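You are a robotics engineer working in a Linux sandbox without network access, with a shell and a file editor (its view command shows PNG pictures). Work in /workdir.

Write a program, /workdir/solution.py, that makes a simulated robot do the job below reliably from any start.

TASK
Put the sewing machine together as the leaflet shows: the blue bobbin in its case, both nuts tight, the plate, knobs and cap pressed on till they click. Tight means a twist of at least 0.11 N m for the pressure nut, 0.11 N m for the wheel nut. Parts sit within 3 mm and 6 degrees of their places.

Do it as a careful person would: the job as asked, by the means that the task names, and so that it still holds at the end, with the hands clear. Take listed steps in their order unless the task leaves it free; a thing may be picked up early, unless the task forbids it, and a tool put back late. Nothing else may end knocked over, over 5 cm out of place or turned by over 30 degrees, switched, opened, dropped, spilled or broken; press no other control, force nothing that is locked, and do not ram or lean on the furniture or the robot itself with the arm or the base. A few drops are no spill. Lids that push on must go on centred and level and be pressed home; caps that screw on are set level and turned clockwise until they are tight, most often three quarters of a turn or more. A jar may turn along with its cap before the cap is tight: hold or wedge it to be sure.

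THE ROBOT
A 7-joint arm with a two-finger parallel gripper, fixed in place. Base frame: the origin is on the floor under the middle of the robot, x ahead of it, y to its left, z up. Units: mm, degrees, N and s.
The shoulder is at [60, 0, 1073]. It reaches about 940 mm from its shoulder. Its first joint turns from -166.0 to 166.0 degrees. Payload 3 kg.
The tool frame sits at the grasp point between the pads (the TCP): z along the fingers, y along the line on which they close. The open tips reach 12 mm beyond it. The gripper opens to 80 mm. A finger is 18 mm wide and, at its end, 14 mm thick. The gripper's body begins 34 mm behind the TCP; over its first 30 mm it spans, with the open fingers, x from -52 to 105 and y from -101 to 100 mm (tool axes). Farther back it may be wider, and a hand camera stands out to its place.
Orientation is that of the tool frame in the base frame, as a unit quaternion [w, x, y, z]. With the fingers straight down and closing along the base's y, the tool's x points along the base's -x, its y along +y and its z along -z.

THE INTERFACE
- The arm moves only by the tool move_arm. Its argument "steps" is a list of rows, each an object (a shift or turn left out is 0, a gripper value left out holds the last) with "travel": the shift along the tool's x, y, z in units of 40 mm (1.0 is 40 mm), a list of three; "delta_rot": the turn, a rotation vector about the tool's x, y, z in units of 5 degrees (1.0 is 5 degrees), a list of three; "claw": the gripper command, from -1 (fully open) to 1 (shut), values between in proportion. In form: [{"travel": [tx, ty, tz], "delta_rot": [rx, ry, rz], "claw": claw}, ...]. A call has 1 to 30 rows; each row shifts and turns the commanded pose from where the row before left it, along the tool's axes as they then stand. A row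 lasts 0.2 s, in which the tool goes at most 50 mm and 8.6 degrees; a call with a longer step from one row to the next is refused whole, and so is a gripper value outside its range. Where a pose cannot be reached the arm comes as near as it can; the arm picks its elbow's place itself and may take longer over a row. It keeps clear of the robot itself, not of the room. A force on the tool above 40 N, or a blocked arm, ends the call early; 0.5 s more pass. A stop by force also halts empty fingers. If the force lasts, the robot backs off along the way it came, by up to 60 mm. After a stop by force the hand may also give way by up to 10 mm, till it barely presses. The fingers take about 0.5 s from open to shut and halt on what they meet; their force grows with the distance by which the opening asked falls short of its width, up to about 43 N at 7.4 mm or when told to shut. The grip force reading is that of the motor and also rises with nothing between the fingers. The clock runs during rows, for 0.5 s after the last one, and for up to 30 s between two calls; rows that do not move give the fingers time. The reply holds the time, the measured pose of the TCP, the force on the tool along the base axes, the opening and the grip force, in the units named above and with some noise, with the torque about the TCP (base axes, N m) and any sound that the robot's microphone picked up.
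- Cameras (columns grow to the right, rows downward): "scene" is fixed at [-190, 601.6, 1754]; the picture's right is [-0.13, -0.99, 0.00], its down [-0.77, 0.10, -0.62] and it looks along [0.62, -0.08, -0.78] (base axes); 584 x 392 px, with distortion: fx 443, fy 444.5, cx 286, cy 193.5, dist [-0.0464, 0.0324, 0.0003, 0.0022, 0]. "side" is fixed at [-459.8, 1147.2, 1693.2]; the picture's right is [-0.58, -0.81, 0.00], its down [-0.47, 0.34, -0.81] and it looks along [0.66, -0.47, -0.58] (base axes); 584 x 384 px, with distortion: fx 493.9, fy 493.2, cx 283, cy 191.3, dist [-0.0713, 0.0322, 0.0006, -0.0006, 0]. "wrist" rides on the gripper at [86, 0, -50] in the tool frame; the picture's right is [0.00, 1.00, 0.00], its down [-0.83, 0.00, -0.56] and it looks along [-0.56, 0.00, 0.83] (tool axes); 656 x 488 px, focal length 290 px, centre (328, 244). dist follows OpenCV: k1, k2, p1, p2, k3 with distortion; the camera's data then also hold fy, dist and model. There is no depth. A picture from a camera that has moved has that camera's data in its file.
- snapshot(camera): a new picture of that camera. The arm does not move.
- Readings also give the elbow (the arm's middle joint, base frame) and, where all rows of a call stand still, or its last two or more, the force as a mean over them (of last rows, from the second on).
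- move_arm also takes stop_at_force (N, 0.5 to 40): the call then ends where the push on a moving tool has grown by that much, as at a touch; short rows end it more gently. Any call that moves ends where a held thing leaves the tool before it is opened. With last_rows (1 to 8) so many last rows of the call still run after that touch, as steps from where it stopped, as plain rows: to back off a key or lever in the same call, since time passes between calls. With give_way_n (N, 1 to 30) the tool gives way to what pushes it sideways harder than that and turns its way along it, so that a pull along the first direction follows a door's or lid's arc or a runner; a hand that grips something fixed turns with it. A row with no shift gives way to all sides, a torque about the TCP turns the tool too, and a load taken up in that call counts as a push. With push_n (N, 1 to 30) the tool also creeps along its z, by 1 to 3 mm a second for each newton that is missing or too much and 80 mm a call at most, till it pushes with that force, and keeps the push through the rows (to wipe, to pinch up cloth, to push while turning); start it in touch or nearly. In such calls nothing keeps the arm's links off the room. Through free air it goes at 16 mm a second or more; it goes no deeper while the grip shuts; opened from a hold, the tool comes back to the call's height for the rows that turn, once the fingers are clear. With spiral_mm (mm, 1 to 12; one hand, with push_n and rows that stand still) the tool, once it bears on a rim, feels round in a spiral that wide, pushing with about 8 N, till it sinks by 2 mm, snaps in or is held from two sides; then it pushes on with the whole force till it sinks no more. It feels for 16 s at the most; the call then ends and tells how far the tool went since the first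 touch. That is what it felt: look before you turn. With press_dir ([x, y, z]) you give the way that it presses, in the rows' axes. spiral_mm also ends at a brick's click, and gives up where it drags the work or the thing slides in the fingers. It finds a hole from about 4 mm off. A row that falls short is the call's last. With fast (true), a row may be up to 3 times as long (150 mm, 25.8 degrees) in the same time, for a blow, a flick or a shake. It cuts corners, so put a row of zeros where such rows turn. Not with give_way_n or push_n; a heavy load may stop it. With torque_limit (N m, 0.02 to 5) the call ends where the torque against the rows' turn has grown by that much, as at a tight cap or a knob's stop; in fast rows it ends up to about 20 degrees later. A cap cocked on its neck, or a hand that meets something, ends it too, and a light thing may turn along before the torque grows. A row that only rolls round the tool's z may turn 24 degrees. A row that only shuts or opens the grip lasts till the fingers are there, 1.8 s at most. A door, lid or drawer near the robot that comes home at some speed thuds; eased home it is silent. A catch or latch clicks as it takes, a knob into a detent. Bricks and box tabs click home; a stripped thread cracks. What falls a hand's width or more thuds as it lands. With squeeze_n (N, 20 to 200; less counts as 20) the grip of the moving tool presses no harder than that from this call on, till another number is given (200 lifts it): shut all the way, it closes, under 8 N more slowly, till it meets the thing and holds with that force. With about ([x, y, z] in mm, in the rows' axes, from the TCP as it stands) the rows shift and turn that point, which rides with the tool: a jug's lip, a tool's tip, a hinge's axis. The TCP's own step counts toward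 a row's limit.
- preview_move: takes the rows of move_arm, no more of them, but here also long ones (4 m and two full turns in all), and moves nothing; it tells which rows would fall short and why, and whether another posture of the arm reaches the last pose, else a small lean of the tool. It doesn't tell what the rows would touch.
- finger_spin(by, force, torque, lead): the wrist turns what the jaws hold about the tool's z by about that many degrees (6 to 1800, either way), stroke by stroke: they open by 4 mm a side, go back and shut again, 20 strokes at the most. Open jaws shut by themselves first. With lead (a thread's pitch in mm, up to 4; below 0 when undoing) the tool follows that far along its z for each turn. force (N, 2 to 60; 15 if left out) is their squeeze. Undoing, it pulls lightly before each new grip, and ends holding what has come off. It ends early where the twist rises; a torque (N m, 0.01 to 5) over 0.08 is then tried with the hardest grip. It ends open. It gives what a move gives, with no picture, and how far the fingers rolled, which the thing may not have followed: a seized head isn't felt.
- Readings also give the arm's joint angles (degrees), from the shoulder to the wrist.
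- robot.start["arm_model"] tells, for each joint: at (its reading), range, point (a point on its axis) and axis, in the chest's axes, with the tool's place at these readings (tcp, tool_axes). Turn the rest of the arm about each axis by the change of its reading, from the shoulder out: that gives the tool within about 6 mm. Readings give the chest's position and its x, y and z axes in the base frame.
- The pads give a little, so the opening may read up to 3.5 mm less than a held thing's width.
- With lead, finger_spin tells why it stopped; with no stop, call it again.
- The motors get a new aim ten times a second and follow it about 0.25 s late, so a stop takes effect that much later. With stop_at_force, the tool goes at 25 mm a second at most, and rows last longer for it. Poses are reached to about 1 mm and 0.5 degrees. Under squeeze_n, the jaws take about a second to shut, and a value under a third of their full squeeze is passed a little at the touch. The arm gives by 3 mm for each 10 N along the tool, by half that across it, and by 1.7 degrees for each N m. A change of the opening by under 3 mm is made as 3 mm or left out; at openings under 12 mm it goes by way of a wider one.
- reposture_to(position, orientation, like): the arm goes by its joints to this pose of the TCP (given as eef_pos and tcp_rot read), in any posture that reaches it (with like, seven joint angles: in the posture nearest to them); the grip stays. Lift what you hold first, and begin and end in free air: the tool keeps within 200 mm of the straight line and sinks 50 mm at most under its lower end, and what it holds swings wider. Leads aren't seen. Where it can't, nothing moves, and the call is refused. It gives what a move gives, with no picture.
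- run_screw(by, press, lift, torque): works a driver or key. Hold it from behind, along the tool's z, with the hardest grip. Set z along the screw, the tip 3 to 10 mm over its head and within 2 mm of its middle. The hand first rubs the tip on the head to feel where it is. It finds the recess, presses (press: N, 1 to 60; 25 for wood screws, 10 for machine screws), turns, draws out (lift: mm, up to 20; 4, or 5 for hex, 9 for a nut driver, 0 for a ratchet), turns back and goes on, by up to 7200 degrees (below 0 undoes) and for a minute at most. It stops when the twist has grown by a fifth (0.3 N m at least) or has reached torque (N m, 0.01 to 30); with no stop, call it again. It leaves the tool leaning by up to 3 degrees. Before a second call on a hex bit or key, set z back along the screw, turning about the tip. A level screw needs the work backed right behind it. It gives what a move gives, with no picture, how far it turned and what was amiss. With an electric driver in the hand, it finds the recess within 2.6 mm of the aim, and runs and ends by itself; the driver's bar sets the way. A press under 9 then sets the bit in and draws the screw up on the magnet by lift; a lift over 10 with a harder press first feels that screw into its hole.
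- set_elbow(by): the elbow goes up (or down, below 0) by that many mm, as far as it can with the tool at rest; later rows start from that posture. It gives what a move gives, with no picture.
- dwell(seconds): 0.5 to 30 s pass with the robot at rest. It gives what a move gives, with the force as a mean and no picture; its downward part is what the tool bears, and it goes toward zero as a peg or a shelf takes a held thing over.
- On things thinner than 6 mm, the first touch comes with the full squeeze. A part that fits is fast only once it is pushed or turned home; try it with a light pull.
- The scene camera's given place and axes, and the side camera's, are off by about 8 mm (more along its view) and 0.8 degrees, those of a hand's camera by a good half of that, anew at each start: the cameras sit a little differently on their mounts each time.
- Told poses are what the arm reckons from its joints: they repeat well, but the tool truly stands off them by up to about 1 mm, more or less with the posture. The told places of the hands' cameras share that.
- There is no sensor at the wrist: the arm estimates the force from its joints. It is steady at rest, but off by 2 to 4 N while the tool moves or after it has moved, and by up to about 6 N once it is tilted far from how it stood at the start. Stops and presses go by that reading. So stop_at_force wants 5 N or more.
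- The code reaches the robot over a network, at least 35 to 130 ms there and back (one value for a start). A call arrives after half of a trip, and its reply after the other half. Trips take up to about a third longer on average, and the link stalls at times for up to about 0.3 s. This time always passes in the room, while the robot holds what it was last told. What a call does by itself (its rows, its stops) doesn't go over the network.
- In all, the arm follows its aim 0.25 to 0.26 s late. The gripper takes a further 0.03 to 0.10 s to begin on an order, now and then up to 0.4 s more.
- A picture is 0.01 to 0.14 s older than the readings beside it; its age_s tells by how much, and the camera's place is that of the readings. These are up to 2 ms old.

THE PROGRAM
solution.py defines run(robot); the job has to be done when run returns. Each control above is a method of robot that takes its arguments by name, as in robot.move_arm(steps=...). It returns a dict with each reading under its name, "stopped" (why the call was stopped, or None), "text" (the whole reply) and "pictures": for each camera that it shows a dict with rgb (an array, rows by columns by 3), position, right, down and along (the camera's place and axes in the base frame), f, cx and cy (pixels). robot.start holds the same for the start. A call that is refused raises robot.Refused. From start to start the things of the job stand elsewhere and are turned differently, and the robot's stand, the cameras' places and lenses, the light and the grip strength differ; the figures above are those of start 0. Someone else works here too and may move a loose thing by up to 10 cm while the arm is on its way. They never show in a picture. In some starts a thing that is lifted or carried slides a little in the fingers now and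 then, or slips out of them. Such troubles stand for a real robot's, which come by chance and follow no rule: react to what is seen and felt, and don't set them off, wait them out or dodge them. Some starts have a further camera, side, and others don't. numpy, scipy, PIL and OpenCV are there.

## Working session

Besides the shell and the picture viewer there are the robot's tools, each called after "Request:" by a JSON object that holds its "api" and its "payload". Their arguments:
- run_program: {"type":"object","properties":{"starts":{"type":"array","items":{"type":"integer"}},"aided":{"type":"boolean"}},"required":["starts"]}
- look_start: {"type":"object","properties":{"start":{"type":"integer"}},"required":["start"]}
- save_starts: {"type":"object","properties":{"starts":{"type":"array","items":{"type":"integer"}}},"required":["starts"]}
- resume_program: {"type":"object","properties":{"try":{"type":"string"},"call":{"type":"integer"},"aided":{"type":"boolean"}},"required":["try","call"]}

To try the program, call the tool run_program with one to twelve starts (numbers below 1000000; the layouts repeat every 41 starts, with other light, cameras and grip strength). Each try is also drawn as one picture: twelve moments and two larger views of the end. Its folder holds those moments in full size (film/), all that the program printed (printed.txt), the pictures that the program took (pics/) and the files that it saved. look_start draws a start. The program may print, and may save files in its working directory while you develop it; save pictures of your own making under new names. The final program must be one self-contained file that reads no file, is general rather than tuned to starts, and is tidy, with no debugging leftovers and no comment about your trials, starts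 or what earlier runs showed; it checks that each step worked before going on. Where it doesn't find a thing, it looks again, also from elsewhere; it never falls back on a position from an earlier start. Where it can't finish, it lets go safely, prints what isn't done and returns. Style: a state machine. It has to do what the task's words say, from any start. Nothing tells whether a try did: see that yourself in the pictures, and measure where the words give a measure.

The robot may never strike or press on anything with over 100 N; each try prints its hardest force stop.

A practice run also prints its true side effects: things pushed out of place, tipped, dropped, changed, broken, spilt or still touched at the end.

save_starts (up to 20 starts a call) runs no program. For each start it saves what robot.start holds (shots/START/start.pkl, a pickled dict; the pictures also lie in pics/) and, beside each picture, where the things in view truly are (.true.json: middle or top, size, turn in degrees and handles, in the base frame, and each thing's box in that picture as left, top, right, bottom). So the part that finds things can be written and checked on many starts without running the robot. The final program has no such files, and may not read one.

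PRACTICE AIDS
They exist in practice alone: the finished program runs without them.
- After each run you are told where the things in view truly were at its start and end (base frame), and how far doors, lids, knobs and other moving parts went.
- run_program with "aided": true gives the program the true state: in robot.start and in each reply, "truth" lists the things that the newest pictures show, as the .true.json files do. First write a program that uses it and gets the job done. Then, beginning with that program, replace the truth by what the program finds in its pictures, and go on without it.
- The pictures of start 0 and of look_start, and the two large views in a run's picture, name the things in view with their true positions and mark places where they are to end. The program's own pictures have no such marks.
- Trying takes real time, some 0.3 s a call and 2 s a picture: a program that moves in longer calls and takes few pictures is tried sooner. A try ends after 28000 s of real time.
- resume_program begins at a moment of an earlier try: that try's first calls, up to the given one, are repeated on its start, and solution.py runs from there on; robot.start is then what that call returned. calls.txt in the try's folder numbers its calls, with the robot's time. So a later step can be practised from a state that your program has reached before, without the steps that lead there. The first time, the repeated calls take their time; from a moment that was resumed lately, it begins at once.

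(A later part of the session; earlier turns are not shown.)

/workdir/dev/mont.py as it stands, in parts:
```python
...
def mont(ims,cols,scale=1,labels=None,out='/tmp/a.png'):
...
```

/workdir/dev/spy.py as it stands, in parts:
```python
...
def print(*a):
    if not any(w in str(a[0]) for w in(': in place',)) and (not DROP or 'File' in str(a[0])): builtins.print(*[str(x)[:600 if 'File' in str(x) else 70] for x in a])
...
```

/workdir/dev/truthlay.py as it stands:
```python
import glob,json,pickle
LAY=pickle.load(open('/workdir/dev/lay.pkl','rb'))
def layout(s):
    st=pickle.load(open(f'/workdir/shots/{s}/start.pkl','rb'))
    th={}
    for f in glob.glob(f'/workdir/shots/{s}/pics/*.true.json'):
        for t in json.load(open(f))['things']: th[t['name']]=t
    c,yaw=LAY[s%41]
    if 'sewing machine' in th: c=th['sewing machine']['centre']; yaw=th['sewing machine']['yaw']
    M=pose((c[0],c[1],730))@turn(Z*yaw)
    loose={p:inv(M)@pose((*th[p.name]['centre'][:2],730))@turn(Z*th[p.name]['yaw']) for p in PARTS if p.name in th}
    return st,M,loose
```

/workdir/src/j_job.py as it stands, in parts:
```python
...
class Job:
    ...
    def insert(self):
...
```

Request:
{"api": "run_program", "payload": {"starts": [149522,41644,435602,701074,294893,164955]}}

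```text
start 149522: the program ran to its end; ended at 1344 s after 778 calls; force stops 1, the hardest at 40 N; side effects: none; picture: runs/041_start149522/film.png
truly, at the start (base frame, mm): bobbin case middle [287.0, 717.0, 738.0], turned 102.0 degrees; wound bobbin middle [299.0, 647.0, 736.0], turned 128.0 degrees; presser spring middle [344.0, 701.0, 740.0], turned 57.0 degrees; hand wheel middle [616.0, 224.0, 748.0], turned -50.0 degrees; thread reel middle [742.0, 267.0, 752.0], turned -65.0 degrees; empty bobbin middle [344.0, 446.0, 736.0], turned 27.0 degrees; cover plate middle [208.0, 561.0, 738.0], turned -148.0 degrees; pressure nut middle [269.0, 455.0, 737.0], turned 166.0 degrees; tension knob middle [526.0, 153.0, 740.0], turned 94.0 degrees; stitch knob middle [392.0, 404.0, 741.0], turned -84.0 degrees; wheel nut middle [437.0, 322.0, 738.0], turned 69.0 degrees; reel cap middle [781.0, 151.0, 737.0], turned -46.0 degrees
truly, at the end (base frame, mm): bobbin case middle [393.0, 616.0, 773.0], turned 72.0 degrees; wound bobbin middle [393.0, 615.0, 775.0], turned 113.0 degrees; presser spring middle [459.0, 576.0, 972.0], turned 27.0 degrees; hand wheel middle [636.0, 389.0, 930.0], turned 45.0 degrees; thread reel middle [526.0, 498.0, 980.0], turned -20.0 degrees; empty bobbin middle [593.0, 433.0, 976.0], turned -3.0 degrees; cover plate middle [392.0, 616.0, 790.0], turned 135.0 degrees; pressure nut middle [458.0, 576.0, 989.0], turned 180.0 degrees; tension knob middle [429.0, 543.0, 895.0], turned 135.0 degrees; stitch knob middle [557.0, 402.0, 855.0], turned 135.0 degrees; wheel nut middle [655.0, 370.0, 930.0], turned 45.0 degrees; reel cap middle [527.0, 499.0, 1010.0], turned -31.0 degrees; sewing machine middle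 [509.0, 516.0, 872.0], turned -45.0 degrees
bobbin case: in place
wound bobbin: in place
cover plate: in place
presser spring: in place
pressure nut: it is no longer where it was
pressure nut: in place
stitch knob: in place
tension knob: in place
hand wheel: in place
wheel nut: in place
empty bobbin: in place
thread reel: in place
reel cap: in place
The machine is put together.

start 41644: the program ran to its end; ended at 926 s after 435 calls; force stops 0; side effects: none; picture: runs/041_start41644/film.png
truly, at the start (base frame, mm): bobbin case middle [112.0, 360.0, 738.0], turned -5.0 degrees; wound bobbin middle [43.0, 579.0, 736.0], turned 116.0 degrees; presser spring middle [17.0, 494.0, 740.0], turned 130.0 degrees; hand wheel middle [698.0, 269.0, 748.0], turned 89.0 degrees; thread reel middle [304.0, 189.0, 752.0], turned 18.0 degrees; empty bobbin middle [186.0, 579.0, 736.0], turned -3.0 degrees; cover plate middle [148.0, 721.0, 738.0], turned -73.0 degrees; pressure nut middle [124.0, 432.0, 737.0], turned -156.0 degrees; tension knob middle [230.0, 372.0, 740.0], turned -144.0 degrees; stitch knob middle [441.0, 72.0, 741.0], turned -133.0 degrees; wheel nut middle [464.0, 153.0, 738.0], turned 49.0 degrees; reel cap middle [626.0, 91.0, 737.0], turned -171.0 degrees
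truly, at the end (base frame, mm): bobbin case middle [287.0, 510.0, 773.0], turned -93.0 degrees; wound bobbin middle [286.0, 510.0, 775.0], turned 56.0 degrees; presser spring middle [351.0, 470.0, 972.0], turned 131.0 degrees; hand wheel middle [530.0, 283.0, 930.0], turned 45.0 degrees; thread reel middle [421.0, 392.0, 980.0], turned -15.0 degrees; empty bobbin middle [487.0, 327.0, 976.0], turned -33.0 degrees; cover plate middle [286.0, 510.0, 790.0], turned 135.0 degrees; pressure nut middle [352.0, 470.0, 989.0], turned 138.0 degrees; tension knob middle [323.0, 437.0, 895.0], turned 135.0 degrees; stitch knob middle [451.0, 296.0, 855.0], turned -45.0 degrees; wheel nut middle [549.0, 264.0, 930.0], turned 45.0 degrees; reel cap middle [421.0, 392.0, 1010.0], turned -111.0 degrees; sewing machine middle [403.0, 410.0, 872.0], turned -45.0 degrees
bobbin case: in place
wound bobbin: in place
cover plate: in place
presser spring: in place
pressure nut: it is no longer where it was
pressure nut: in place
stitch knob: in place
tension knob: in place
hand wheel: in place
wheel nut: in place
empty bobbin: in place
thread reel: in place
reel cap: in place
The machine is put together.

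start 435602: the program ran to its end; ended at 1234 s after 731 calls; force stops 0; side effects: none; picture: runs/041_start435602/film.png
truly, at the start (base frame, mm): bobbin case middle [336.0, 355.0, 738.0], turned 167.0 degrees; wound bobbin middle [384.0, 299.0, 736.0], turned 95.0 degrees; presser spring middle [231.0, 624.0, 740.0], turned 39.0 degrees; hand wheel middle [768.0, 65.0, 748.0], turned 108.0 degrees; thread reel middle [666.0, 145.0, 752.0], turned 68.0 degrees; empty bobbin middle [294.0, 538.0, 736.0], turned -81.0 degrees; cover plate middle [322.0, 602.0, 738.0], turned -27.0 degrees; pressure nut middle [493.0, 252.0, 737.0], turned 15.0 degrees; tension knob middle [425.0, 332.0, 740.0], turned -22.0 degrees; stitch knob middle [514.0, 140.0, 741.0], turned 130.0 degrees; wheel nut middle [594.0, 51.0, 738.0], turned 40.0 degrees; reel cap middle [645.0, -22.0, 737.0], turned -110.0 degrees
truly, at the end (base frame, mm): bobbin case middle [428.0, 510.0, 773.0], turned 122.0 degrees; wound bobbin middle [428.0, 509.0, 775.0], turned 51.0 degrees; hand wheel middle [672.0, 283.0, 930.0], turned -135.0 degrees; thread reel middle [562.0, 393.0, 980.0], turned 83.0 degrees; empty bobbin middle [628.0, 327.0, 976.0], turned -95.0 degrees; cover plate middle [428.0, 510.0, 790.0], turned -45.0 degrees; pressure nut middle [493.0, 470.0, 989.0], turned 15.0 degrees; tension knob middle [464.0, 437.0, 895.0], turned 135.0 degrees; stitch knob middle [592.0, 296.0, 855.0], turned -45.0 degrees; wheel nut middle [691.0, 264.0, 930.0], turned 45.0 degrees; reel cap middle [562.0, 393.0, 1010.0], turned -80.0 degrees; sewing machine middle [544.0, 410.0, 872.0], turned -45.0 degrees
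bobbin case: in place
wound bobbin: in place
cover plate: in place
presser spring: in place
pressure nut: in place
stitch knob: in place
tension knob: in place
hand wheel: in place
wheel nut: in place
empty bobbin: in place
thread reel: in place
reel cap: in place
The machine is put together.

start 701074: the program ran to its end; ended at 1280 s after 745 calls; force stops 0; side effects: none; picture: runs/041_start701074/film.png
truly, at the start (base frame, mm): bobbin case middle [266.0, 733.0, 738.0], turned 123.0 degrees; wound bobbin middle [354.0, 392.0, 736.0], turned 166.0 degrees; presser spring middle [160.0, 737.0, 740.0], turned 135.0 degrees; hand wheel middle [891.0, 245.0, 748.0], turned 103.0 degrees; thread reel middle [574.0, 248.0, 752.0], turned -72.0 degrees; empty bobbin middle [324.0, 598.0, 736.0], turned 123.0 degrees; cover plate middle [222.0, 557.0, 738.0], turned -51.0 degrees; pressure nut middle [272.0, 628.0, 737.0], turned 108.0 degrees; tension knob middle [429.0, 377.0, 740.0], turned 103.0 degrees; stitch knob middle [518.0, 333.0, 741.0], turned -41.0 degrees; wheel nut middle [693.0, 102.0, 738.0], turned -75.0 degrees; reel cap middle [734.0, 273.0, 737.0], turned 66.0 degrees
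truly, at the end (base frame, mm): bobbin case middle [463.0, 615.0, 773.0], turned 93.0 degrees; wound bobbin middle [463.0, 615.0, 775.0], turned 136.0 degrees; presser spring middle [528.0, 576.0, 972.0], turned 106.0 degrees; hand wheel middle [707.0, 389.0, 930.0], turned 45.0 degrees; thread reel middle [597.0, 498.0, 980.0], turned -27.0 degrees; empty bobbin middle [663.0, 432.0, 976.0], turned 63.0 degrees; cover plate middle [463.0, 616.0, 790.0], turned 135.0 degrees; pressure nut middle [529.0, 576.0, 989.0], turned 78.0 degrees; tension knob middle [499.0, 543.0, 895.0], turned 135.0 degrees; stitch knob middle [628.0, 402.0, 855.0], turned 135.0 degrees; wheel nut middle [726.0, 370.0, 930.0], turned 45.0 degrees; reel cap middle [597.0, 498.0, 1010.0], turned 84.0 degrees; sewing machine middle [580.0, 516.0, 872.0], turned -45.0 degrees
bobbin case: in place
wound bobbin: in place
cover plate: in place
presser spring: in place
pressure nut: in place
stitch knob: in place
tension knob: in place
hand wheel: in place
wheel nut: in place
empty bobbin: in place
thread reel: in place
reel cap: in place
The machine is put together.

start 294893: the program ran to its end; ended at 929 s after 424 calls; force stops 0; side effects: none; picture: runs/041_start294893/film.png
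truly, at the start (base frame, mm): bobbin case middle [148.0, 797.0, 738.0], turned 102.0 degrees; wound bobbin middle [47.0, 734.0, 736.0], turned 107.0 degrees; presser spring middle [262.0, 785.0, 740.0], turned -45.0 degrees; hand wheel middle [731.0, 399.0, 748.0], turned -6.0 degrees; thread reel middle [534.0, 249.0, 752.0], turned 34.0 degrees; empty bobbin middle [216.0, 814.0, 736.0], turned 41.0 degrees; cover plate middle [134.0, 672.0, 738.0], turned 93.0 degrees; pressure nut middle [256.0, 462.0, 737.0], turned -17.0 degrees; tension knob middle [188.0, 518.0, 740.0], turned -121.0 degrees; stitch knob middle [338.0, 363.0, 741.0], turned 64.0 degrees; wheel nut middle [562.0, 310.0, 738.0], turned 60.0 degrees; reel cap middle [627.0, 200.0, 737.0], turned -173.0 degrees
truly, at the end (base frame, mm): bobbin case middle [287.0, 651.0, 773.0], turned 28.0 degrees; wound bobbin middle [287.0, 651.0, 775.0], turned 61.0 degrees; presser spring middle [352.0, 611.0, 972.0], turned -105.0 degrees; hand wheel middle [530.0, 424.0, 930.0], turned 45.0 degrees; thread reel middle [420.0, 534.0, 980.0], turned 79.0 degrees; empty bobbin middle [486.0, 468.0, 976.0], turned 56.0 degrees; cover plate middle [286.0, 651.0, 790.0], turned 135.0 degrees; pressure nut middle [352.0, 611.0, 989.0], turned -17.0 degrees; tension knob middle [323.0, 579.0, 895.0], turned 135.0 degrees; stitch knob middle [451.0, 437.0, 855.0], turned -45.0 degrees; wheel nut middle [549.0, 405.0, 930.0], turned 45.0 degrees; reel cap middle [421.0, 534.0, 1010.0], turned -113.0 degrees; sewing machine middle [403.0, 552.0, 872.0], turned -45.0 degrees
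bobbin case: in place
wound bobbin: in place
cover plate: in place
presser spring: in place
pressure nut: in place
stitch knob: in place
tension knob: in place
hand wheel: in place
wheel nut: in place
empty bobbin: in place
thread reel: in place
reel cap: in place
The machine is put together.

start 164955: the program ran to its end; ended at 951 s after 424 calls; force stops 0; side effects: none; picture: runs/041_start164955/film.png
truly, at the start (base frame, mm): bobbin case middle [205.0, 461.0, 738.0], turned -66.0 degrees; wound bobbin middle [281.0, 728.0, 736.0], turned 52.0 degrees; presser spring middle [27.0, 628.0, 740.0], turned -97.0 degrees; hand wheel middle [617.0, 240.0, 748.0], turned -89.0 degrees; thread reel middle [473.0, 146.0, 752.0], turned 48.0 degrees; empty bobbin middle [145.0, 647.0, 736.0], turned -1.0 degrees; cover plate middle [186.0, 715.0, 738.0], turned -167.0 degrees; pressure nut middle [74.0, 529.0, 737.0], turned 35.0 degrees; tension knob middle [190.0, 391.0, 740.0], turned 103.0 degrees; stitch knob middle [590.0, 62.0, 741.0], turned -167.0 degrees; wheel nut middle [525.0, 179.0, 738.0], turned 52.0 degrees; reel cap middle [360.0, 326.0, 737.0], turned 115.0 degrees
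truly, at the end (base frame, mm): bobbin case middle [286.0, 581.0, 773.0], turned -126.0 degrees; wound bobbin middle [286.0, 581.0, 775.0], turned 7.0 degrees; presser spring middle [352.0, 540.0, 972.0], turned -112.0 degrees; hand wheel middle [530.0, 353.0, 930.0], turned -135.0 degrees; thread reel middle [420.0, 464.0, 980.0], turned 106.0 degrees; empty bobbin middle [486.0, 398.0, 976.0], turned -15.0 degrees; cover plate middle [286.0, 581.0, 790.0], turned 135.0 degrees; pressure nut middle [352.0, 540.0, 989.0], turned 3.0 degrees; tension knob middle [323.0, 508.0, 895.0], turned 135.0 degrees; stitch knob middle [451.0, 366.0, 855.0], turned -45.0 degrees; wheel nut middle [549.0, 335.0, 930.0], turned 45.0 degrees; reel cap middle [421.0, 463.0, 1010.0], turned 55.0 degrees; sewing machine middle [403.0, 481.0, 872.0], turned -45.0 degrees
bobbin case: in place
wound bobbin: in place
cover plate: in place
presser spring: in place
pressure nut: in place
stitch knob: in place
tension knob: in place
hand wheel: in place
wheel nut: in place
empty bobbin: in place
thread reel: in place
reel cap: in place
The machine is put together.
```

View /workdir/runs/041_start149522/film.png

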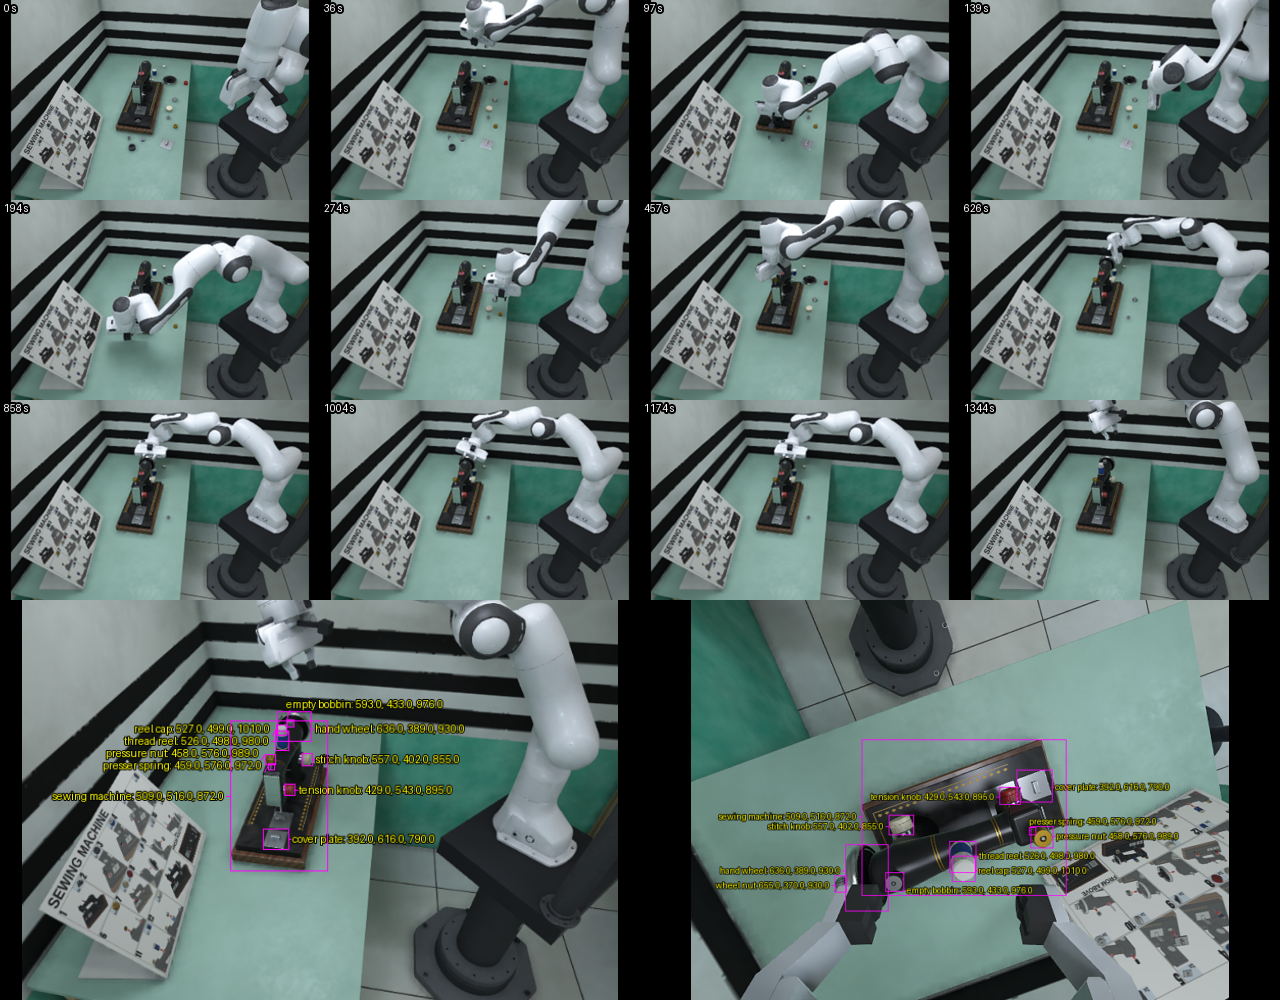

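```bash
cd /workdir; ls runs/041_start149522; head -c 1500 runs/041_start149522/printed.txt; ls dev
```

```text
calls.txt
film
film.png
pics
printed.txt
solution.py
bobbin case: in place
wound bobbin: in place
cover plate: in place
presser spring: in place
pressure nut: it is no longer where it was
pressure nut: in place
stitch knob: in place
tension knob: in place
hand wheel: in place
wheel nut: in place
empty bobbin: in place
thread reel: in place
reel cap: in place
The machine is put together.
b1.py
b2.py
b3.py
b4.py
ba0.py
ba1.py
ba2.py
base.py
c1.py
c2.py
c3.py
c4.py
c5.py
c6.py
cal1.py
cal2.py
cal3.py
coarse.pkl
coarse.py
col.py
compact.py
d1.py
d2.py
d3.py
d4.py
d5.py
d6.py
d7.py
drawlay.py
drop.py
e1.py
e2.py
e3.py
e4.py
ef.py
f1.py
final_v6.py
final_v7.py
fits.pkl
fits2.pkl
g1.py
g2.py
geo.py
h1.py
h2.py
i1.py
i2.py
i3.py
i4.py
job0.py
k1.py
k2.py
kin.py
l4.py
l5.py
l6.py
l7.py
lay.pkl
lib.py
lib_v3.py
mk.sh
mont.py
only.py
p1.py
p10.py
p2.py
p3.py
p4.py
p5.py
p6.py
p7.py
p8.py
p9.py
pl.py
pr.sh
prof.py
push_old.py
r1.py
r4.py
reach.py
s1.py
short.py
sp.sh
spy.py
starts.txt
t1.py
t10.py
t2.py
t3.py
t4.py
t5.py
t6.py
t7.py
t8.py
t9.py
tri.pkl
triples.py
truthlay.py
v1.py
v2.py
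v3.py
views24.pkl
w1.py
well.py
```

Request:
{"api": "run_program", "payload": {"starts": [264181,466712,244263,726586,129275,884718]}}

```text
start 264181: the program ran to its end; ended at 1255 s after 761 calls; force stops 0; side effects: none; picture: runs/042_start264181/film.png
truly, at the start (base frame, mm): bobbin case middle [336.0, 355.0, 738.0], turned 167.0 degrees; wound bobbin middle [384.0, 299.0, 736.0], turned 95.0 degrees; presser spring middle [231.0, 624.0, 740.0], turned 39.0 degrees; hand wheel middle [768.0, 65.0, 748.0], turned 108.0 degrees; thread reel middle [666.0, 145.0, 752.0], turned 68.0 degrees; empty bobbin middle [294.0, 538.0, 736.0], turned -81.0 degrees; cover plate middle [322.0, 602.0, 738.0], turned -27.0 degrees; pressure nut middle [493.0, 252.0, 737.0], turned 15.0 degrees; tension knob middle [425.0, 332.0, 740.0], turned -22.0 degrees; stitch knob middle [514.0, 140.0, 741.0], turned 130.0 degrees; wheel nut middle [594.0, 51.0, 738.0], turned 40.0 degrees; reel cap middle [645.0, -22.0, 737.0], turned -110.0 degrees; sewing machine middle [544.0, 410.0, 872.0], turned -45.0 degrees
truly, at the end (base frame, mm): bobbin case middle [428.0, 509.0, 773.0], turned 121.0 degrees; wound bobbin middle [428.0, 509.0, 775.0], turned 51.0 degrees; presser spring middle [494.0, 469.0, 972.0], turned 24.0 degrees; hand wheel middle [672.0, 283.0, 930.0], turned 45.0 degrees; thread reel middle [561.0, 392.0, 980.0], turned 68.0 degrees; empty bobbin middle [628.0, 326.0, 976.0], turned -95.0 degrees; cover plate middle [428.0, 510.0, 790.0], turned -45.0 degrees; pressure nut middle [493.0, 470.0, 989.0], turned 14.0 degrees; tension knob middle [464.0, 437.0, 895.0], turned 135.0 degrees; stitch knob middle [592.0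, 296.0, 855.0], turned -45.0 degrees; wheel nut middle [691.0, 264.0, 930.0], turned 45.0 degrees; reel cap middle [562.0, 392.0, 1010.0], turned -79.0 degrees; sewing machine middle [544.0, 410.0, 872.0], turned -45.0 degrees
bobbin case: in place
wound bobbin: in place
cover plate: in place
presser spring: in place
pressure nut: in place
stitch knob: in place
tension knob: in place
hand wheel: in place
wheel nut: in place
empty bobbin: in place
thread reel: in place
reel cap: in place
The machine is put together.

start 466712: the program ran to its end; ended at 919 s after 352 calls; force stops 0; side effects: none; picture: runs/042_start466712/film.png
truly, at the start (base frame, mm): bobbin case middle [583.0, 436.0, 738.0], turned -144.0 degrees; wound bobbin middle [541.0, 256.0, 736.0], turned -89.0 degrees; presser spring middle [617.0, 110.0, 740.0], turned 149.0 degrees; hand wheel middle [895.0, -282.0, 748.0], turned 143.0 degrees; thread reel middle [560.0, -266.0, 752.0], turned -130.0 degrees; empty bobbin middle [824.0, 342.0, 736.0], turned 3.0 degrees; cover plate middle [697.0, 418.0, 738.0], turned -95.0 degrees; pressure nut middle [594.0, -81.0, 737.0], turned 94.0 degrees; tension knob middle [637.0, 173.0, 740.0], turned -43.0 degrees; stitch knob middle [574.0, 175.0, 741.0], turned 160.0 degrees; wheel nut middle [576.0, 64.0, 738.0], turned 119.0 degrees; reel cap middle [658.0, -263.0, 737.0], turned 87.0 degrees
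truly, at the end (base frame, mm): bobbin case middle [763.0, 207.0, 773.0], turned 171.0 degrees; wound bobbin middle [763.0, 206.0, 775.0], turned -134.0 degrees; presser spring middle [782.0, 133.0, 972.0], turned 104.0 degrees; hand wheel middle [946.0, -328.0, 748.0], turned 142.0 degrees; thread reel middle [560.0, -266.0, 752.0], turned -130.0 degrees; empty bobbin middle [824.0, 342.0, 736.0], turned 3.0 degrees; cover plate middle [763.0, 208.0, 790.0], turned 90.0 degrees; pressure nut middle [781.0, 133.0, 989.0], turned 47.0 degrees; tension knob middle [737.0, 131.0, 895.0], turned -90.0 degrees; stitch knob middle [728.0, -60.0, 855.0], turned -90.0 degrees; wheel nut middle [576.0, 64.0, 738.0], turned 119.0 degrees; reel cap middle [658.0, -263.0, 737.0], turned 87.0 degrees; sewing machine middle [775.0, 55.0, 872.0], turned -90.0 degrees
bobbin case: in place
wound bobbin: in place
cover plate: in place
presser spring: in place
pressure nut: in place
stitch knob: in place
tension knob: in place
hand wheel: it is no longer where it was
hand wheel: the hand cannot get at it
hand wheel: the hand cannot get at it
hand wheel: the hand cannot get at it
hand wheel: the hand cannot get at it
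Not done: hand wheel, wheel nut, empty bobbin, thread reel, reel cap

start 244263: the program ran to its end; ended at 1653 s after 881 calls; force stops 0; side effects: none; picture: runs/042_start244263/film.png
truly, at the start (base frame, mm): bobbin case middle [255.0, 375.0, 738.0], turned -149.0 degrees; wound bobbin middle [193.0, 773.0, 736.0], turned -112.0 degrees; presser spring middle [222.0, 622.0, 740.0], turned 178.0 degrees; hand wheel middle [741.0, 247.0, 748.0], turned -22.0 degrees; thread reel middle [286.0, 443.0, 752.0], turned -144.0 degrees; empty bobbin middle [167.0, 503.0, 736.0], turned -180.0 degrees; cover plate middle [267.0, 708.0, 738.0], turned 116.0 degrees; pressure nut middle [169.0, 601.0, 737.0], turned 15.0 degrees; tension knob middle [488.0, 184.0, 740.0], turned -119.0 degrees; stitch knob middle [362.0, 301.0, 741.0], turned 3.0 degrees; wheel nut middle [574.0, 206.0, 738.0], turned -154.0 degrees; reel cap middle [497.0, 125.0, 737.0], turned -51.0 degrees; sewing machine middle [474.0, 481.0, 872.0], turned -45.0 degrees
truly, at the end (base frame, mm): bobbin case middle [357.0, 580.0, 773.0], turned 166.0 degrees; wound bobbin middle [357.0, 580.0, 775.0], turned -172.0 degrees; presser spring middle [423.0, 540.0, 972.0], turned 178.0 degrees; hand wheel middle [601.0, 354.0, 930.0], turned 45.0 degrees; thread reel middle [237.0, 472.0, 746.0], turned -77.0 degrees; empty bobbin middle [557.0, 398.0, 976.0], turned 120.0 degrees; cover plate middle [357.0, 581.0, 790.0], turned 135.0 degrees; pressure nut middle [423.0, 540.0, 989.0], turned -15.0 degrees; tension knob middle [393.0, 508.0, 895.0], turned -45.0 degrees; stitch knob middle [522.0, 366.0, 855.0], turned 135.0 degrees; wheel nut middle [620.0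, 335.0, 930.0], turned 45.0 degrees; reel cap middle [497.0, 125.0, 737.0], turned -51.0 degrees; sewing machine middle [474.0, 481.0, 872.0], turned -45.0 degrees
bobbin case: in place
wound bobbin: in place
cover plate: in place
presser spring: in place
pressure nut: in place
stitch knob: the arm was stopped on its way: the held thing left the tool; the commanded pose is now the measured one
stitch knob: in place
tension knob: in place
hand wheel: in place
wheel nut: in place
empty bobbin: in place
thread reel: the arm was stopped on its way: the held thing left the tool; the commanded pose is now the measured one
Not done: thread reel, reel cap

start 726586: the program ran to its end; ended at 1335 s after 798 calls; force stops 0; side effects: none; picture: runs/042_start726586/film.png
truly, at the start (base frame, mm): bobbin case middle [277.0, 667.0, 738.0], turned 66.0 degrees; wound bobbin middle [215.0, 689.0, 736.0], turned 139.0 degrees; presser spring middle [331.0, 507.0, 740.0], turned -59.0 degrees; hand wheel middle [872.0, 214.0, 748.0], turned -55.0 degrees; thread reel middle [487.0, 301.0, 752.0], turned -152.0 degrees; empty bobbin middle [408.0, 698.0, 736.0], turned -7.0 degrees; cover plate middle [356.0, 423.0, 738.0], turned -124.0 degrees; pressure nut middle [265.0, 529.0, 737.0], turned -31.0 degrees; tension knob middle [446.0, 370.0, 740.0], turned 0.0 degrees; stitch knob middle [595.0, 207.0, 741.0], turned -85.0 degrees; wheel nut middle [836.0, 39.0, 738.0], turned 49.0 degrees; reel cap middle [513.0, 196.0, 737.0], turned 132.0 degrees; sewing machine middle [580.0, 445.0, 872.0], turned -45.0 degrees
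truly, at the end (base frame, mm): bobbin case middle [464.0, 544.0, 773.0], turned 36.0 degrees; wound bobbin middle [463.0, 545.0, 775.0], turned 94.0 degrees; hand wheel middle [707.0, 318.0, 930.0], turned 45.0 degrees; thread reel middle [598.0, 428.0, 980.0], turned -122.0 degrees; empty bobbin middle [663.0, 362.0, 976.0], turned -5.0 degrees; cover plate middle [463.0, 545.0, 790.0], turned 135.0 degrees; pressure nut middle [529.0, 505.0, 989.0], turned -74.0 degrees; tension knob middle [500.0, 473.0, 895.0], turned 135.0 degrees; stitch knob middle [628.0, 331.0, 855.0], turned 135.0 degrees; wheel nut middle [726.0, 299.0, 930.0], turned 45.0 degrees; reel cap middle [598.0, 428.0, 1010.0], turned 148.0 degrees; sewing machine middle [580.0, 445.0, 872.0], turned -45.0 degrees
bobbin case: in place
wound bobbin: in place
cover plate: in place
presser spring: in place
pressure nut: in place
stitch knob: in place
tension knob: in place
hand wheel: in place
wheel nut: in place
empty bobbin: it is no longer where it was
empty bobbin: in place
thread reel: in place
reel cap: in place
The machine is put together.

start 129275: the program ran to its end; ended at 1445 s after 864 calls; force stops 0; side effects: none; picture: runs/042_start129275/film.png
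truly, at the start (base frame, mm): bobbin case middle [285.0, 640.0, 738.0], turned 154.0 degrees; wound bobbin middle [125.0, 578.0, 736.0], turned 34.0 degrees; presser spring middle [338.0, 437.0, 740.0], turned -29.0 degrees; hand wheel middle [659.0, 158.0, 748.0], turned -47.0 degrees; thread reel middle [396.0, 390.0, 752.0], turned 70.0 degrees; empty bobbin middle [252.0, 584.0, 736.0], turned -144.0 degrees; cover plate middle [103.0, 664.0, 738.0], turned 140.0 degrees; pressure nut middle [304.0, 512.0, 737.0], turned -162.0 degrees; tension knob middle [200.0, 564.0, 740.0], turned -69.0 degrees; stitch knob middle [342.0, 349.0, 741.0], turned 45.0 degrees; wheel nut middle [515.0, 275.0, 738.0], turned -87.0 degrees; reel cap middle [754.0, 374.0, 737.0], turned -147.0 degrees
truly, at the end (base frame, mm): bobbin case middle [392.0, 616.0, 773.0], turned 139.0 degrees; wound bobbin middle [393.0, 615.0, 775.0], turned -11.0 degrees; presser spring middle [458.0, 575.0, 972.0], turned -29.0 degrees; hand wheel middle [636.0, 389.0, 930.0], turned 45.0 degrees; thread reel middle [526.0, 498.0, 980.0], turned 71.0 degrees; empty bobbin middle [592.0, 433.0, 976.0], turned -144.0 degrees; cover plate middle [392.0, 616.0, 790.0], turned -45.0 degrees; pressure nut middle [458.0, 576.0, 989.0], turned -178.0 degrees; tension knob middle [429.0, 543.0, 895.0], turned -45.0 degrees; stitch knob middle [557.0, 402.0, 855.0], turned -45.0 degrees; wheel nut middle [655.0, 370.0, 930.0], turned -135.0 degrees; reel cap middle [527.0, 499.0, 1010.0], turned -104.0 degrees; sewing machine middle [509.0, 516.0, 872.0], turned -45.0 degrees
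bobbin case: in place
wound bobbin: in place
cover plate: in place
presser spring: in place
pressure nut: in place
stitch knob: in place
tension knob: in place
hand wheel: in place
wheel nut: in place
empty bobbin: in place
thread reel: in place
reel cap: in place
The machine is put together.

start 884718: the program ran to its end; ended at 898 s after 423 calls; force stops 0; side effects: none; picture: runs/042_start884718/film.png
truly, at the start (base frame, mm): bobbin case middle [173.0, 718.0, 738.0], turned 88.0 degrees; wound bobbin middle [113.0, 550.0, 736.0], turned -67.0 degrees; presser spring middle [379.0, 279.0, 740.0], turned 74.0 degrees; hand wheel middle [631.0, 200.0, 748.0], turned -74.0 degrees; thread reel middle [697.0, 59.0, 752.0], turned 162.0 degrees; empty bobbin middle [208.0, 555.0, 736.0], turned -125.0 degrees; cover plate middle [288.0, 675.0, 738.0], turned 76.0 degrees; pressure nut middle [187.0, 616.0, 737.0], turned -143.0 degrees; tension knob middle [412.0, 242.0, 740.0], turned 31.0 degrees; stitch knob middle [286.0, 372.0, 741.0], turned -113.0 degrees; wheel nut middle [639.0, 22.0, 738.0], turned 132.0 degrees; reel cap middle [516.0, 126.0, 737.0], turned -48.0 degrees
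truly, at the end (base frame, mm): bobbin case middle [322.0, 545.0, 773.0], turned 43.0 degrees; wound bobbin middle [323.0, 544.0, 775.0], turned -127.0 degrees; presser spring middle [388.0, 505.0, 972.0], turned 43.0 degrees; hand wheel middle [566.0, 318.0, 930.0], turned -135.0 degrees; thread reel middle [456.0, 427.0, 980.0], turned -138.0 degrees; empty bobbin middle [522.0, 362.0, 976.0], turned -169.0 degrees; cover plate middle [322.0, 545.0, 790.0], turned 135.0 degrees; pressure nut middle [388.0, 505.0, 989.0], turned -157.0 degrees; tension knob middle [358.0, 473.0, 895.0], turned -45.0 degrees; stitch knob middle [486.0, 331.0, 855.0], turned -45.0 degrees; wheel nut middle [585.0, 299.0, 930.0], turned 45.0 degrees; reel cap middle [456.0, 428.0, 1010.0], turned 27.0 degrees; sewing machine middle [438.0, 445.0, 872.0], turned -45.0 degrees
bobbin case: in place
wound bobbin: in place
cover plate: in place
presser spring: in place
pressure nut: in place
stitch knob: in place
tension knob: in place
hand wheel: in place
wheel nut: in place
empty bobbin: in place
thread reel: in place
reel cap: in place
The machine is put together.
```

View /workdir/runs/042_start244263/film.png

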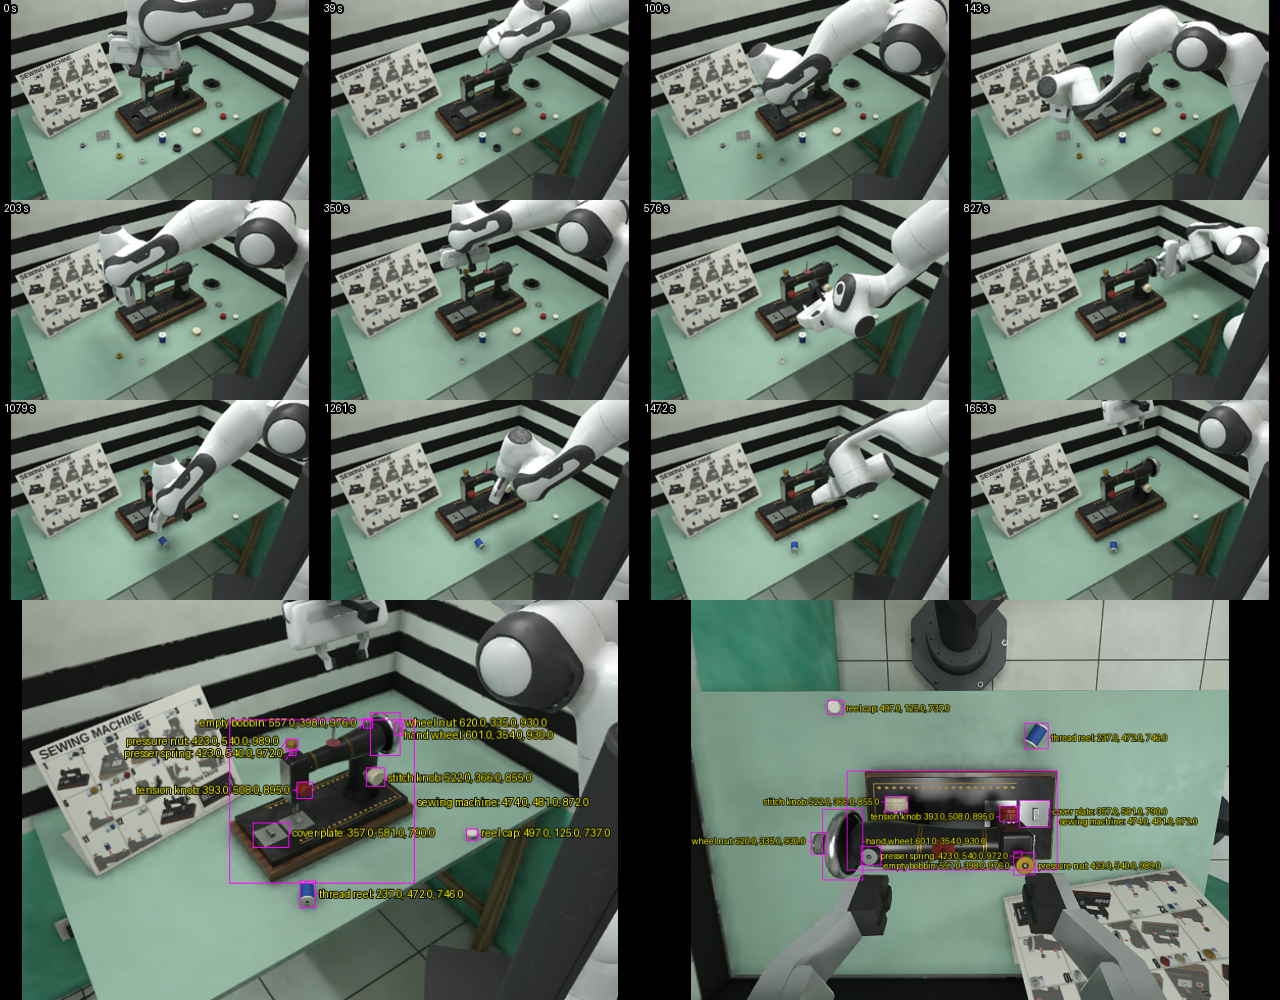

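```bash
cd /workdir; sed -n '640,900p' runs/042_start244263/calls.txt | cut -c1-150 | awk 'NR<12'; ls runs/042_start244263/pics | tail -5; ls runs/042_start244263/pics | wc -l; cat dev/mont.py; cat dev/lib.py
```

```text
640 1259.1 s reposture_to
641 1260.9 s reposture_to
642 1262.8 s reposture_to
643 1264.7 s reposture_to
644 1265.4 s move_arm
645 1265.5 s snapshot
646 1272.2 s reposture_to
647 1274.3 s reposture_to
648 1275.0 s move_arm
649 1275.1 s snapshot
650 1278.1 s reposture_to
928_wrist.png
932_wrist.json
932_wrist.png
938_wrist.json
938_wrist.png
320
import pickle,sys
from PIL import Image, ImageDraw
def mont(ims,cols,scale=1,labels=None,out='/tmp/a.png'):
    ims=[Image.fromarray(i) if not isinstance(i,Image.Image) else i for i in ims]
    W=int(max(i.size[0] for i in ims)*scale);H=int(max(i.size[1] for i in ims)*scale)
    M=Image.new('RGB',(W*cols,H*((len(ims)+cols-1)//cols))); D=ImageDraw.Draw(M)
    for k,i in enumerate(ims):
        M.paste(i.resize((int(i.size[0]*scale),int(i.size[1]*scale)),Image.BICUBIC),((k%cols)*W,(k//cols)*H))
        if labels: D.text(((k%cols)*W+3,(k//cols)*H+3),str(labels[k]),fill=(255,255,0))
    M.save(out)
import glob as _g, sys, pickle, json, time
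for _f in sorted(_g.glob('/workdir/src/[a-y]_*.py')): exec(compile(open(_f).read(),_f,'exec'))
sys.path.insert(0,'/workdir/dev'); from mont import mont
exec(open('/workdir/dev/truthlay.py').read())
np.set_printoptions(suppress=True,precision=2,linewidth=200)
class Lazy:
    def __init__(s,run,D,lens): s.run=run; s.D=D; s.lens=lens; s.log=D['log']; s.files=sorted((f for f in _g.glob(f'/workdir/runs/{run}/pics/*_wrist.png') if '/000_' not in f),key=lambda f:int(f.split('/')[-1].split('_')[0]))
    def __len__(s): return len(s.log)
    def __getitem__(s,k):
        if isinstance(k,slice): return [s[i] for i in range(len(s))[k]]
        l=s.log[k]; pic=dict(l['pic'])
        if not isinstance(pic.get('rgb'),np.ndarray): pic['rgb']=cv2.imread(s.files[l['shot']-1])[...,::-1]
        v=s.lens.settle(View(pic,l['reading']),s.D['origin']); v.name=l['name']; v.log=l; v.k=k; return v
def load(run):
    D=pickle.load(open(f'/workdir/runs/{run}/log.pkl','rb'))
    lens=Calibration.__new__(Calibration); lens.kinematics=Kinematics(D['start'],np.eye(4)); lens.mount=D['mount']; lens.error=D['error']
    return D,lens,Lazy(run,D,lens)
BY={p.name:p for p in PARTS}
def u8(x): return np.clip(x,0,255).astype(np.uint8)
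def crop(v,P,half,size=300):
    c=v.project(P); r=half*290/norm(P-v.eye); g=np.linspace(-r,r,size); gx,gy=np.meshgrid(g,g)
    im=u8(cv2.remap(v.rgb,(gx+c[0]).astype(np.float32),(gy+c[1]).astype(np.float32),cv2.INTER_CUBIC))
    return im,(lambda uv:(uv-c+r)*(size-1)/(2*r))
def show(v,p,T,solids=(),size=300,zoom=1.4):
    im,f=crop(v,carry(T,Z*p.height/2),max(p.radius,p.height/2)*zoom+3,size)
    pts,_=outline(p,carry(inv(T),v.eye)); W=carry(T,pts); W=W[v.sees(W,solids)]
    for u in f(v.project(W)): cv2.circle(im,(int(round(u[0])),int(round(u[1]))),1,(255,0,255),-1)
    return im
def truth_of(D,first=True):
    th={}
    for l in D['log']:
        if first and l['name']!='survey': continue
        for t in l.get('truth') or []: th[t['name']]=t
    out={}
    for p in PARTS:
        if p.name in th:
            t=th[p.name]; T=inv(D['origin'])@pose(t['centre'])@turn(Z*t['yaw']); T[2,3]=0; out[p]=T
    return out
```

```bash
cd /workdir; awk '$2>1000' runs/042_start244263/calls.txt | awk '{printf "%s:%s ", $1, substr($4,1,2)} END{print ""}' | cut -c1-2600; python3 - <<'E'
import glob,sys
sys.path.insert(0,'dev')
from mont import mont
from PIL import Image
fs=sorted(glob.glob('runs/042_start244263/pics/*_wrist.png'),key=lambda f:int(f.split('/')[-1].split('_')[0]))
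print([f.split('/')[-1].split('_')[0] for f in fs[-100:]])
E
```

```text
478:re 479:re 480:mo 481:sn 482:re 483:mo 484:sn 485:re 486:re 487:mo 488:sn 489:re 490:mo 491:mo 492:sn 493:mo 494:mo 495:mo 496:sn 497:mo 498:mo 499:re 500:re 501:mo 502:mo 503:mo 504:mo 505:mo 506:re 507:re 508:mo 509:sn 510:re 511:re 512:mo 513:sn 514:re 515:re 516:re 517:mo 518:sn 519:re 520:re 521:mo 522:sn 523:re 524:mo 525:sn 526:re 527:re 528:re 529:mo 530:sn 531:re 532:re 533:mo 534:mo 535:sn 536:mo 537:mo 538:mo 539:sn 540:mo 541:mo 542:re 543:re 544:mo 545:mo 546:mo 547:mo 548:mo 549:re 550:re 551:mo 552:sn 553:re 554:mo 555:sn 556:re 557:re 558:re 559:mo 560:sn 561:re 562:re 563:mo 564:sn 565:re 566:mo 567:sn 568:re 569:re 570:mo 571:sn 572:re 573:re 574:mo 575:mo 576:sn 577:mo 578:mo 579:mo 580:sn 581:mo 582:mo 583:re 584:re 585:mo 586:mo 587:mo 588:mo 589:mo 590:re 591:re 592:mo 593:sn 594:re 595:re 596:re 597:re 598:mo 599:sn 600:re 601:re 602:re 603:mo 604:sn 605:re 606:re 607:mo 608:sn 609:re 610:mo 611:sn 612:re 613:re 614:mo 615:sn 616:re 617:re 618:mo 619:mo 620:sn 621:mo 622:mo 623:mo 624:sn 625:mo 626:mo 627:re 628:mo 629:mo 630:mo 631:mo 632:mo 633:re 634:re 635:mo 636:sn 637:re 638:mo 639:sn 640:re 641:re 642:re 643:re 644:mo 645:sn 646:re 647:re 648:mo 649:sn 650:re 651:mo 652:sn 653:re 654:re 655:mo 656:sn 657:re 658:mo 659:mo 660:sn 661:mo 662:mo 663:mo 664:sn 665:mo 666:mo 667:re 668:re 669:mo 670:mo 671:mo 672:mo 673:mo 674:re 675:re 676:re 677:re 678:mo 679:sn 680:re 681:re 682:re 683:re 684:mo 685:sn 686:re 687:re 688:re 689:re 690:mo 691:sn 692:re 693:re 694:mo 695:sn 696:re 697:mo 698:sn 699:re 700:re 701:mo 702:sn 703:re 704:mo 705:mo 706:sn 707:mo 708:mo 709:mo 710:sn 711:mo 712:mo 713:re 714:re 715:mo 716:mo 717:mo 718:mo 719:mo 720:re 721:re 722:re 723:re 724:mo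 725:sn 726:re 727:re 728:mo 729:sn 730:re 731:re 732:re 733:mo 734:sn 735:re 736:re 737:mo 738:sn 739:re 740:mo 741:sn 742:re 743:re 744:mo 745:sn 746:re 747:mo 748:mo 749:sn 750:mo 751:mo 752:mo 753:sn 754:mo 755:mo 756:re 757:re 758:mo 759:mo 760:mo 761:mo 762:mo 763:re 764:re 765:mo 766:sn 767:re 768:re 769:re 770:re 771:mo 772:sn 773:re 774:re 775:re 776:mo 777:sn 778:re 779:re 780:mo 781:sn 782:re 783:mo 784:sn 785:re 786:re 787:mo 788:sn 789:re 790:re 791:mo 792:mo 793:sn 794:mo 795:mo 796:mo 797:sn 798:mo 799:mo 800:re 801:re 802:mo 803:mo 804:mo 805:mo 806:mo 807:re 808:re 809:re 810:re 811:mo 812:sn 813:re 814:re 815:mo 816:sn 817:re 818:re 819:re 820:mo 821:sn 822:re 823:re 824:mo 825:sn 826:re 827:mo 828:sn 829:re 830:re 831:mo 832:sn 833:re 834:mo 835:mo 836:sn 837:mo 838:mo 839:mo 840:sn 841:mo 842:mo 843:re 844:re 845:mo 846:mo 847:mo 848:mo 849
['378', '382', '390', '411', '418', '421', '427', '431', '439', '446', '452', '459', '463', '473', '476', '481', '485', '488', '492', '496', '500', '515', '519', '524', '528', '531', '535', '540', '544', '557', '561', '566', '570', '573', '579', '584', '588', '601', '604', '609', '614', '617', '621', '626', '630', '643', '649', '655', '659', '662', '666', '671', '675', '687', '690', '697', '701', '704', '708', '712', '716', '731', '738', '744', '748', '751', '755', '759', '763', '778', '783', '788', '792', '795', '799', '803', '807', '820', '827', '832', '836', '839', '843', '848', '852', '867', '871', '877', '881', '884', '888', '892', '896', '909', '915', '920', '925', '928', '932', '938']
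```

```bash
cd /workdir; python3 - <<'E'
import glob,sys
sys.path.insert(0,'dev')
from mont import mont
from PIL import Image
n=[496,500,515,531,540,544,557,584,588,601,626,630,643,671,675,687,712,716,731,759,763,778,803,807]
mont([Image.open(f'runs/042_start244263/pics/{k:03d}_wrist.png') for k in n],6,0.4,n)
E
```

```text
(no output)
```

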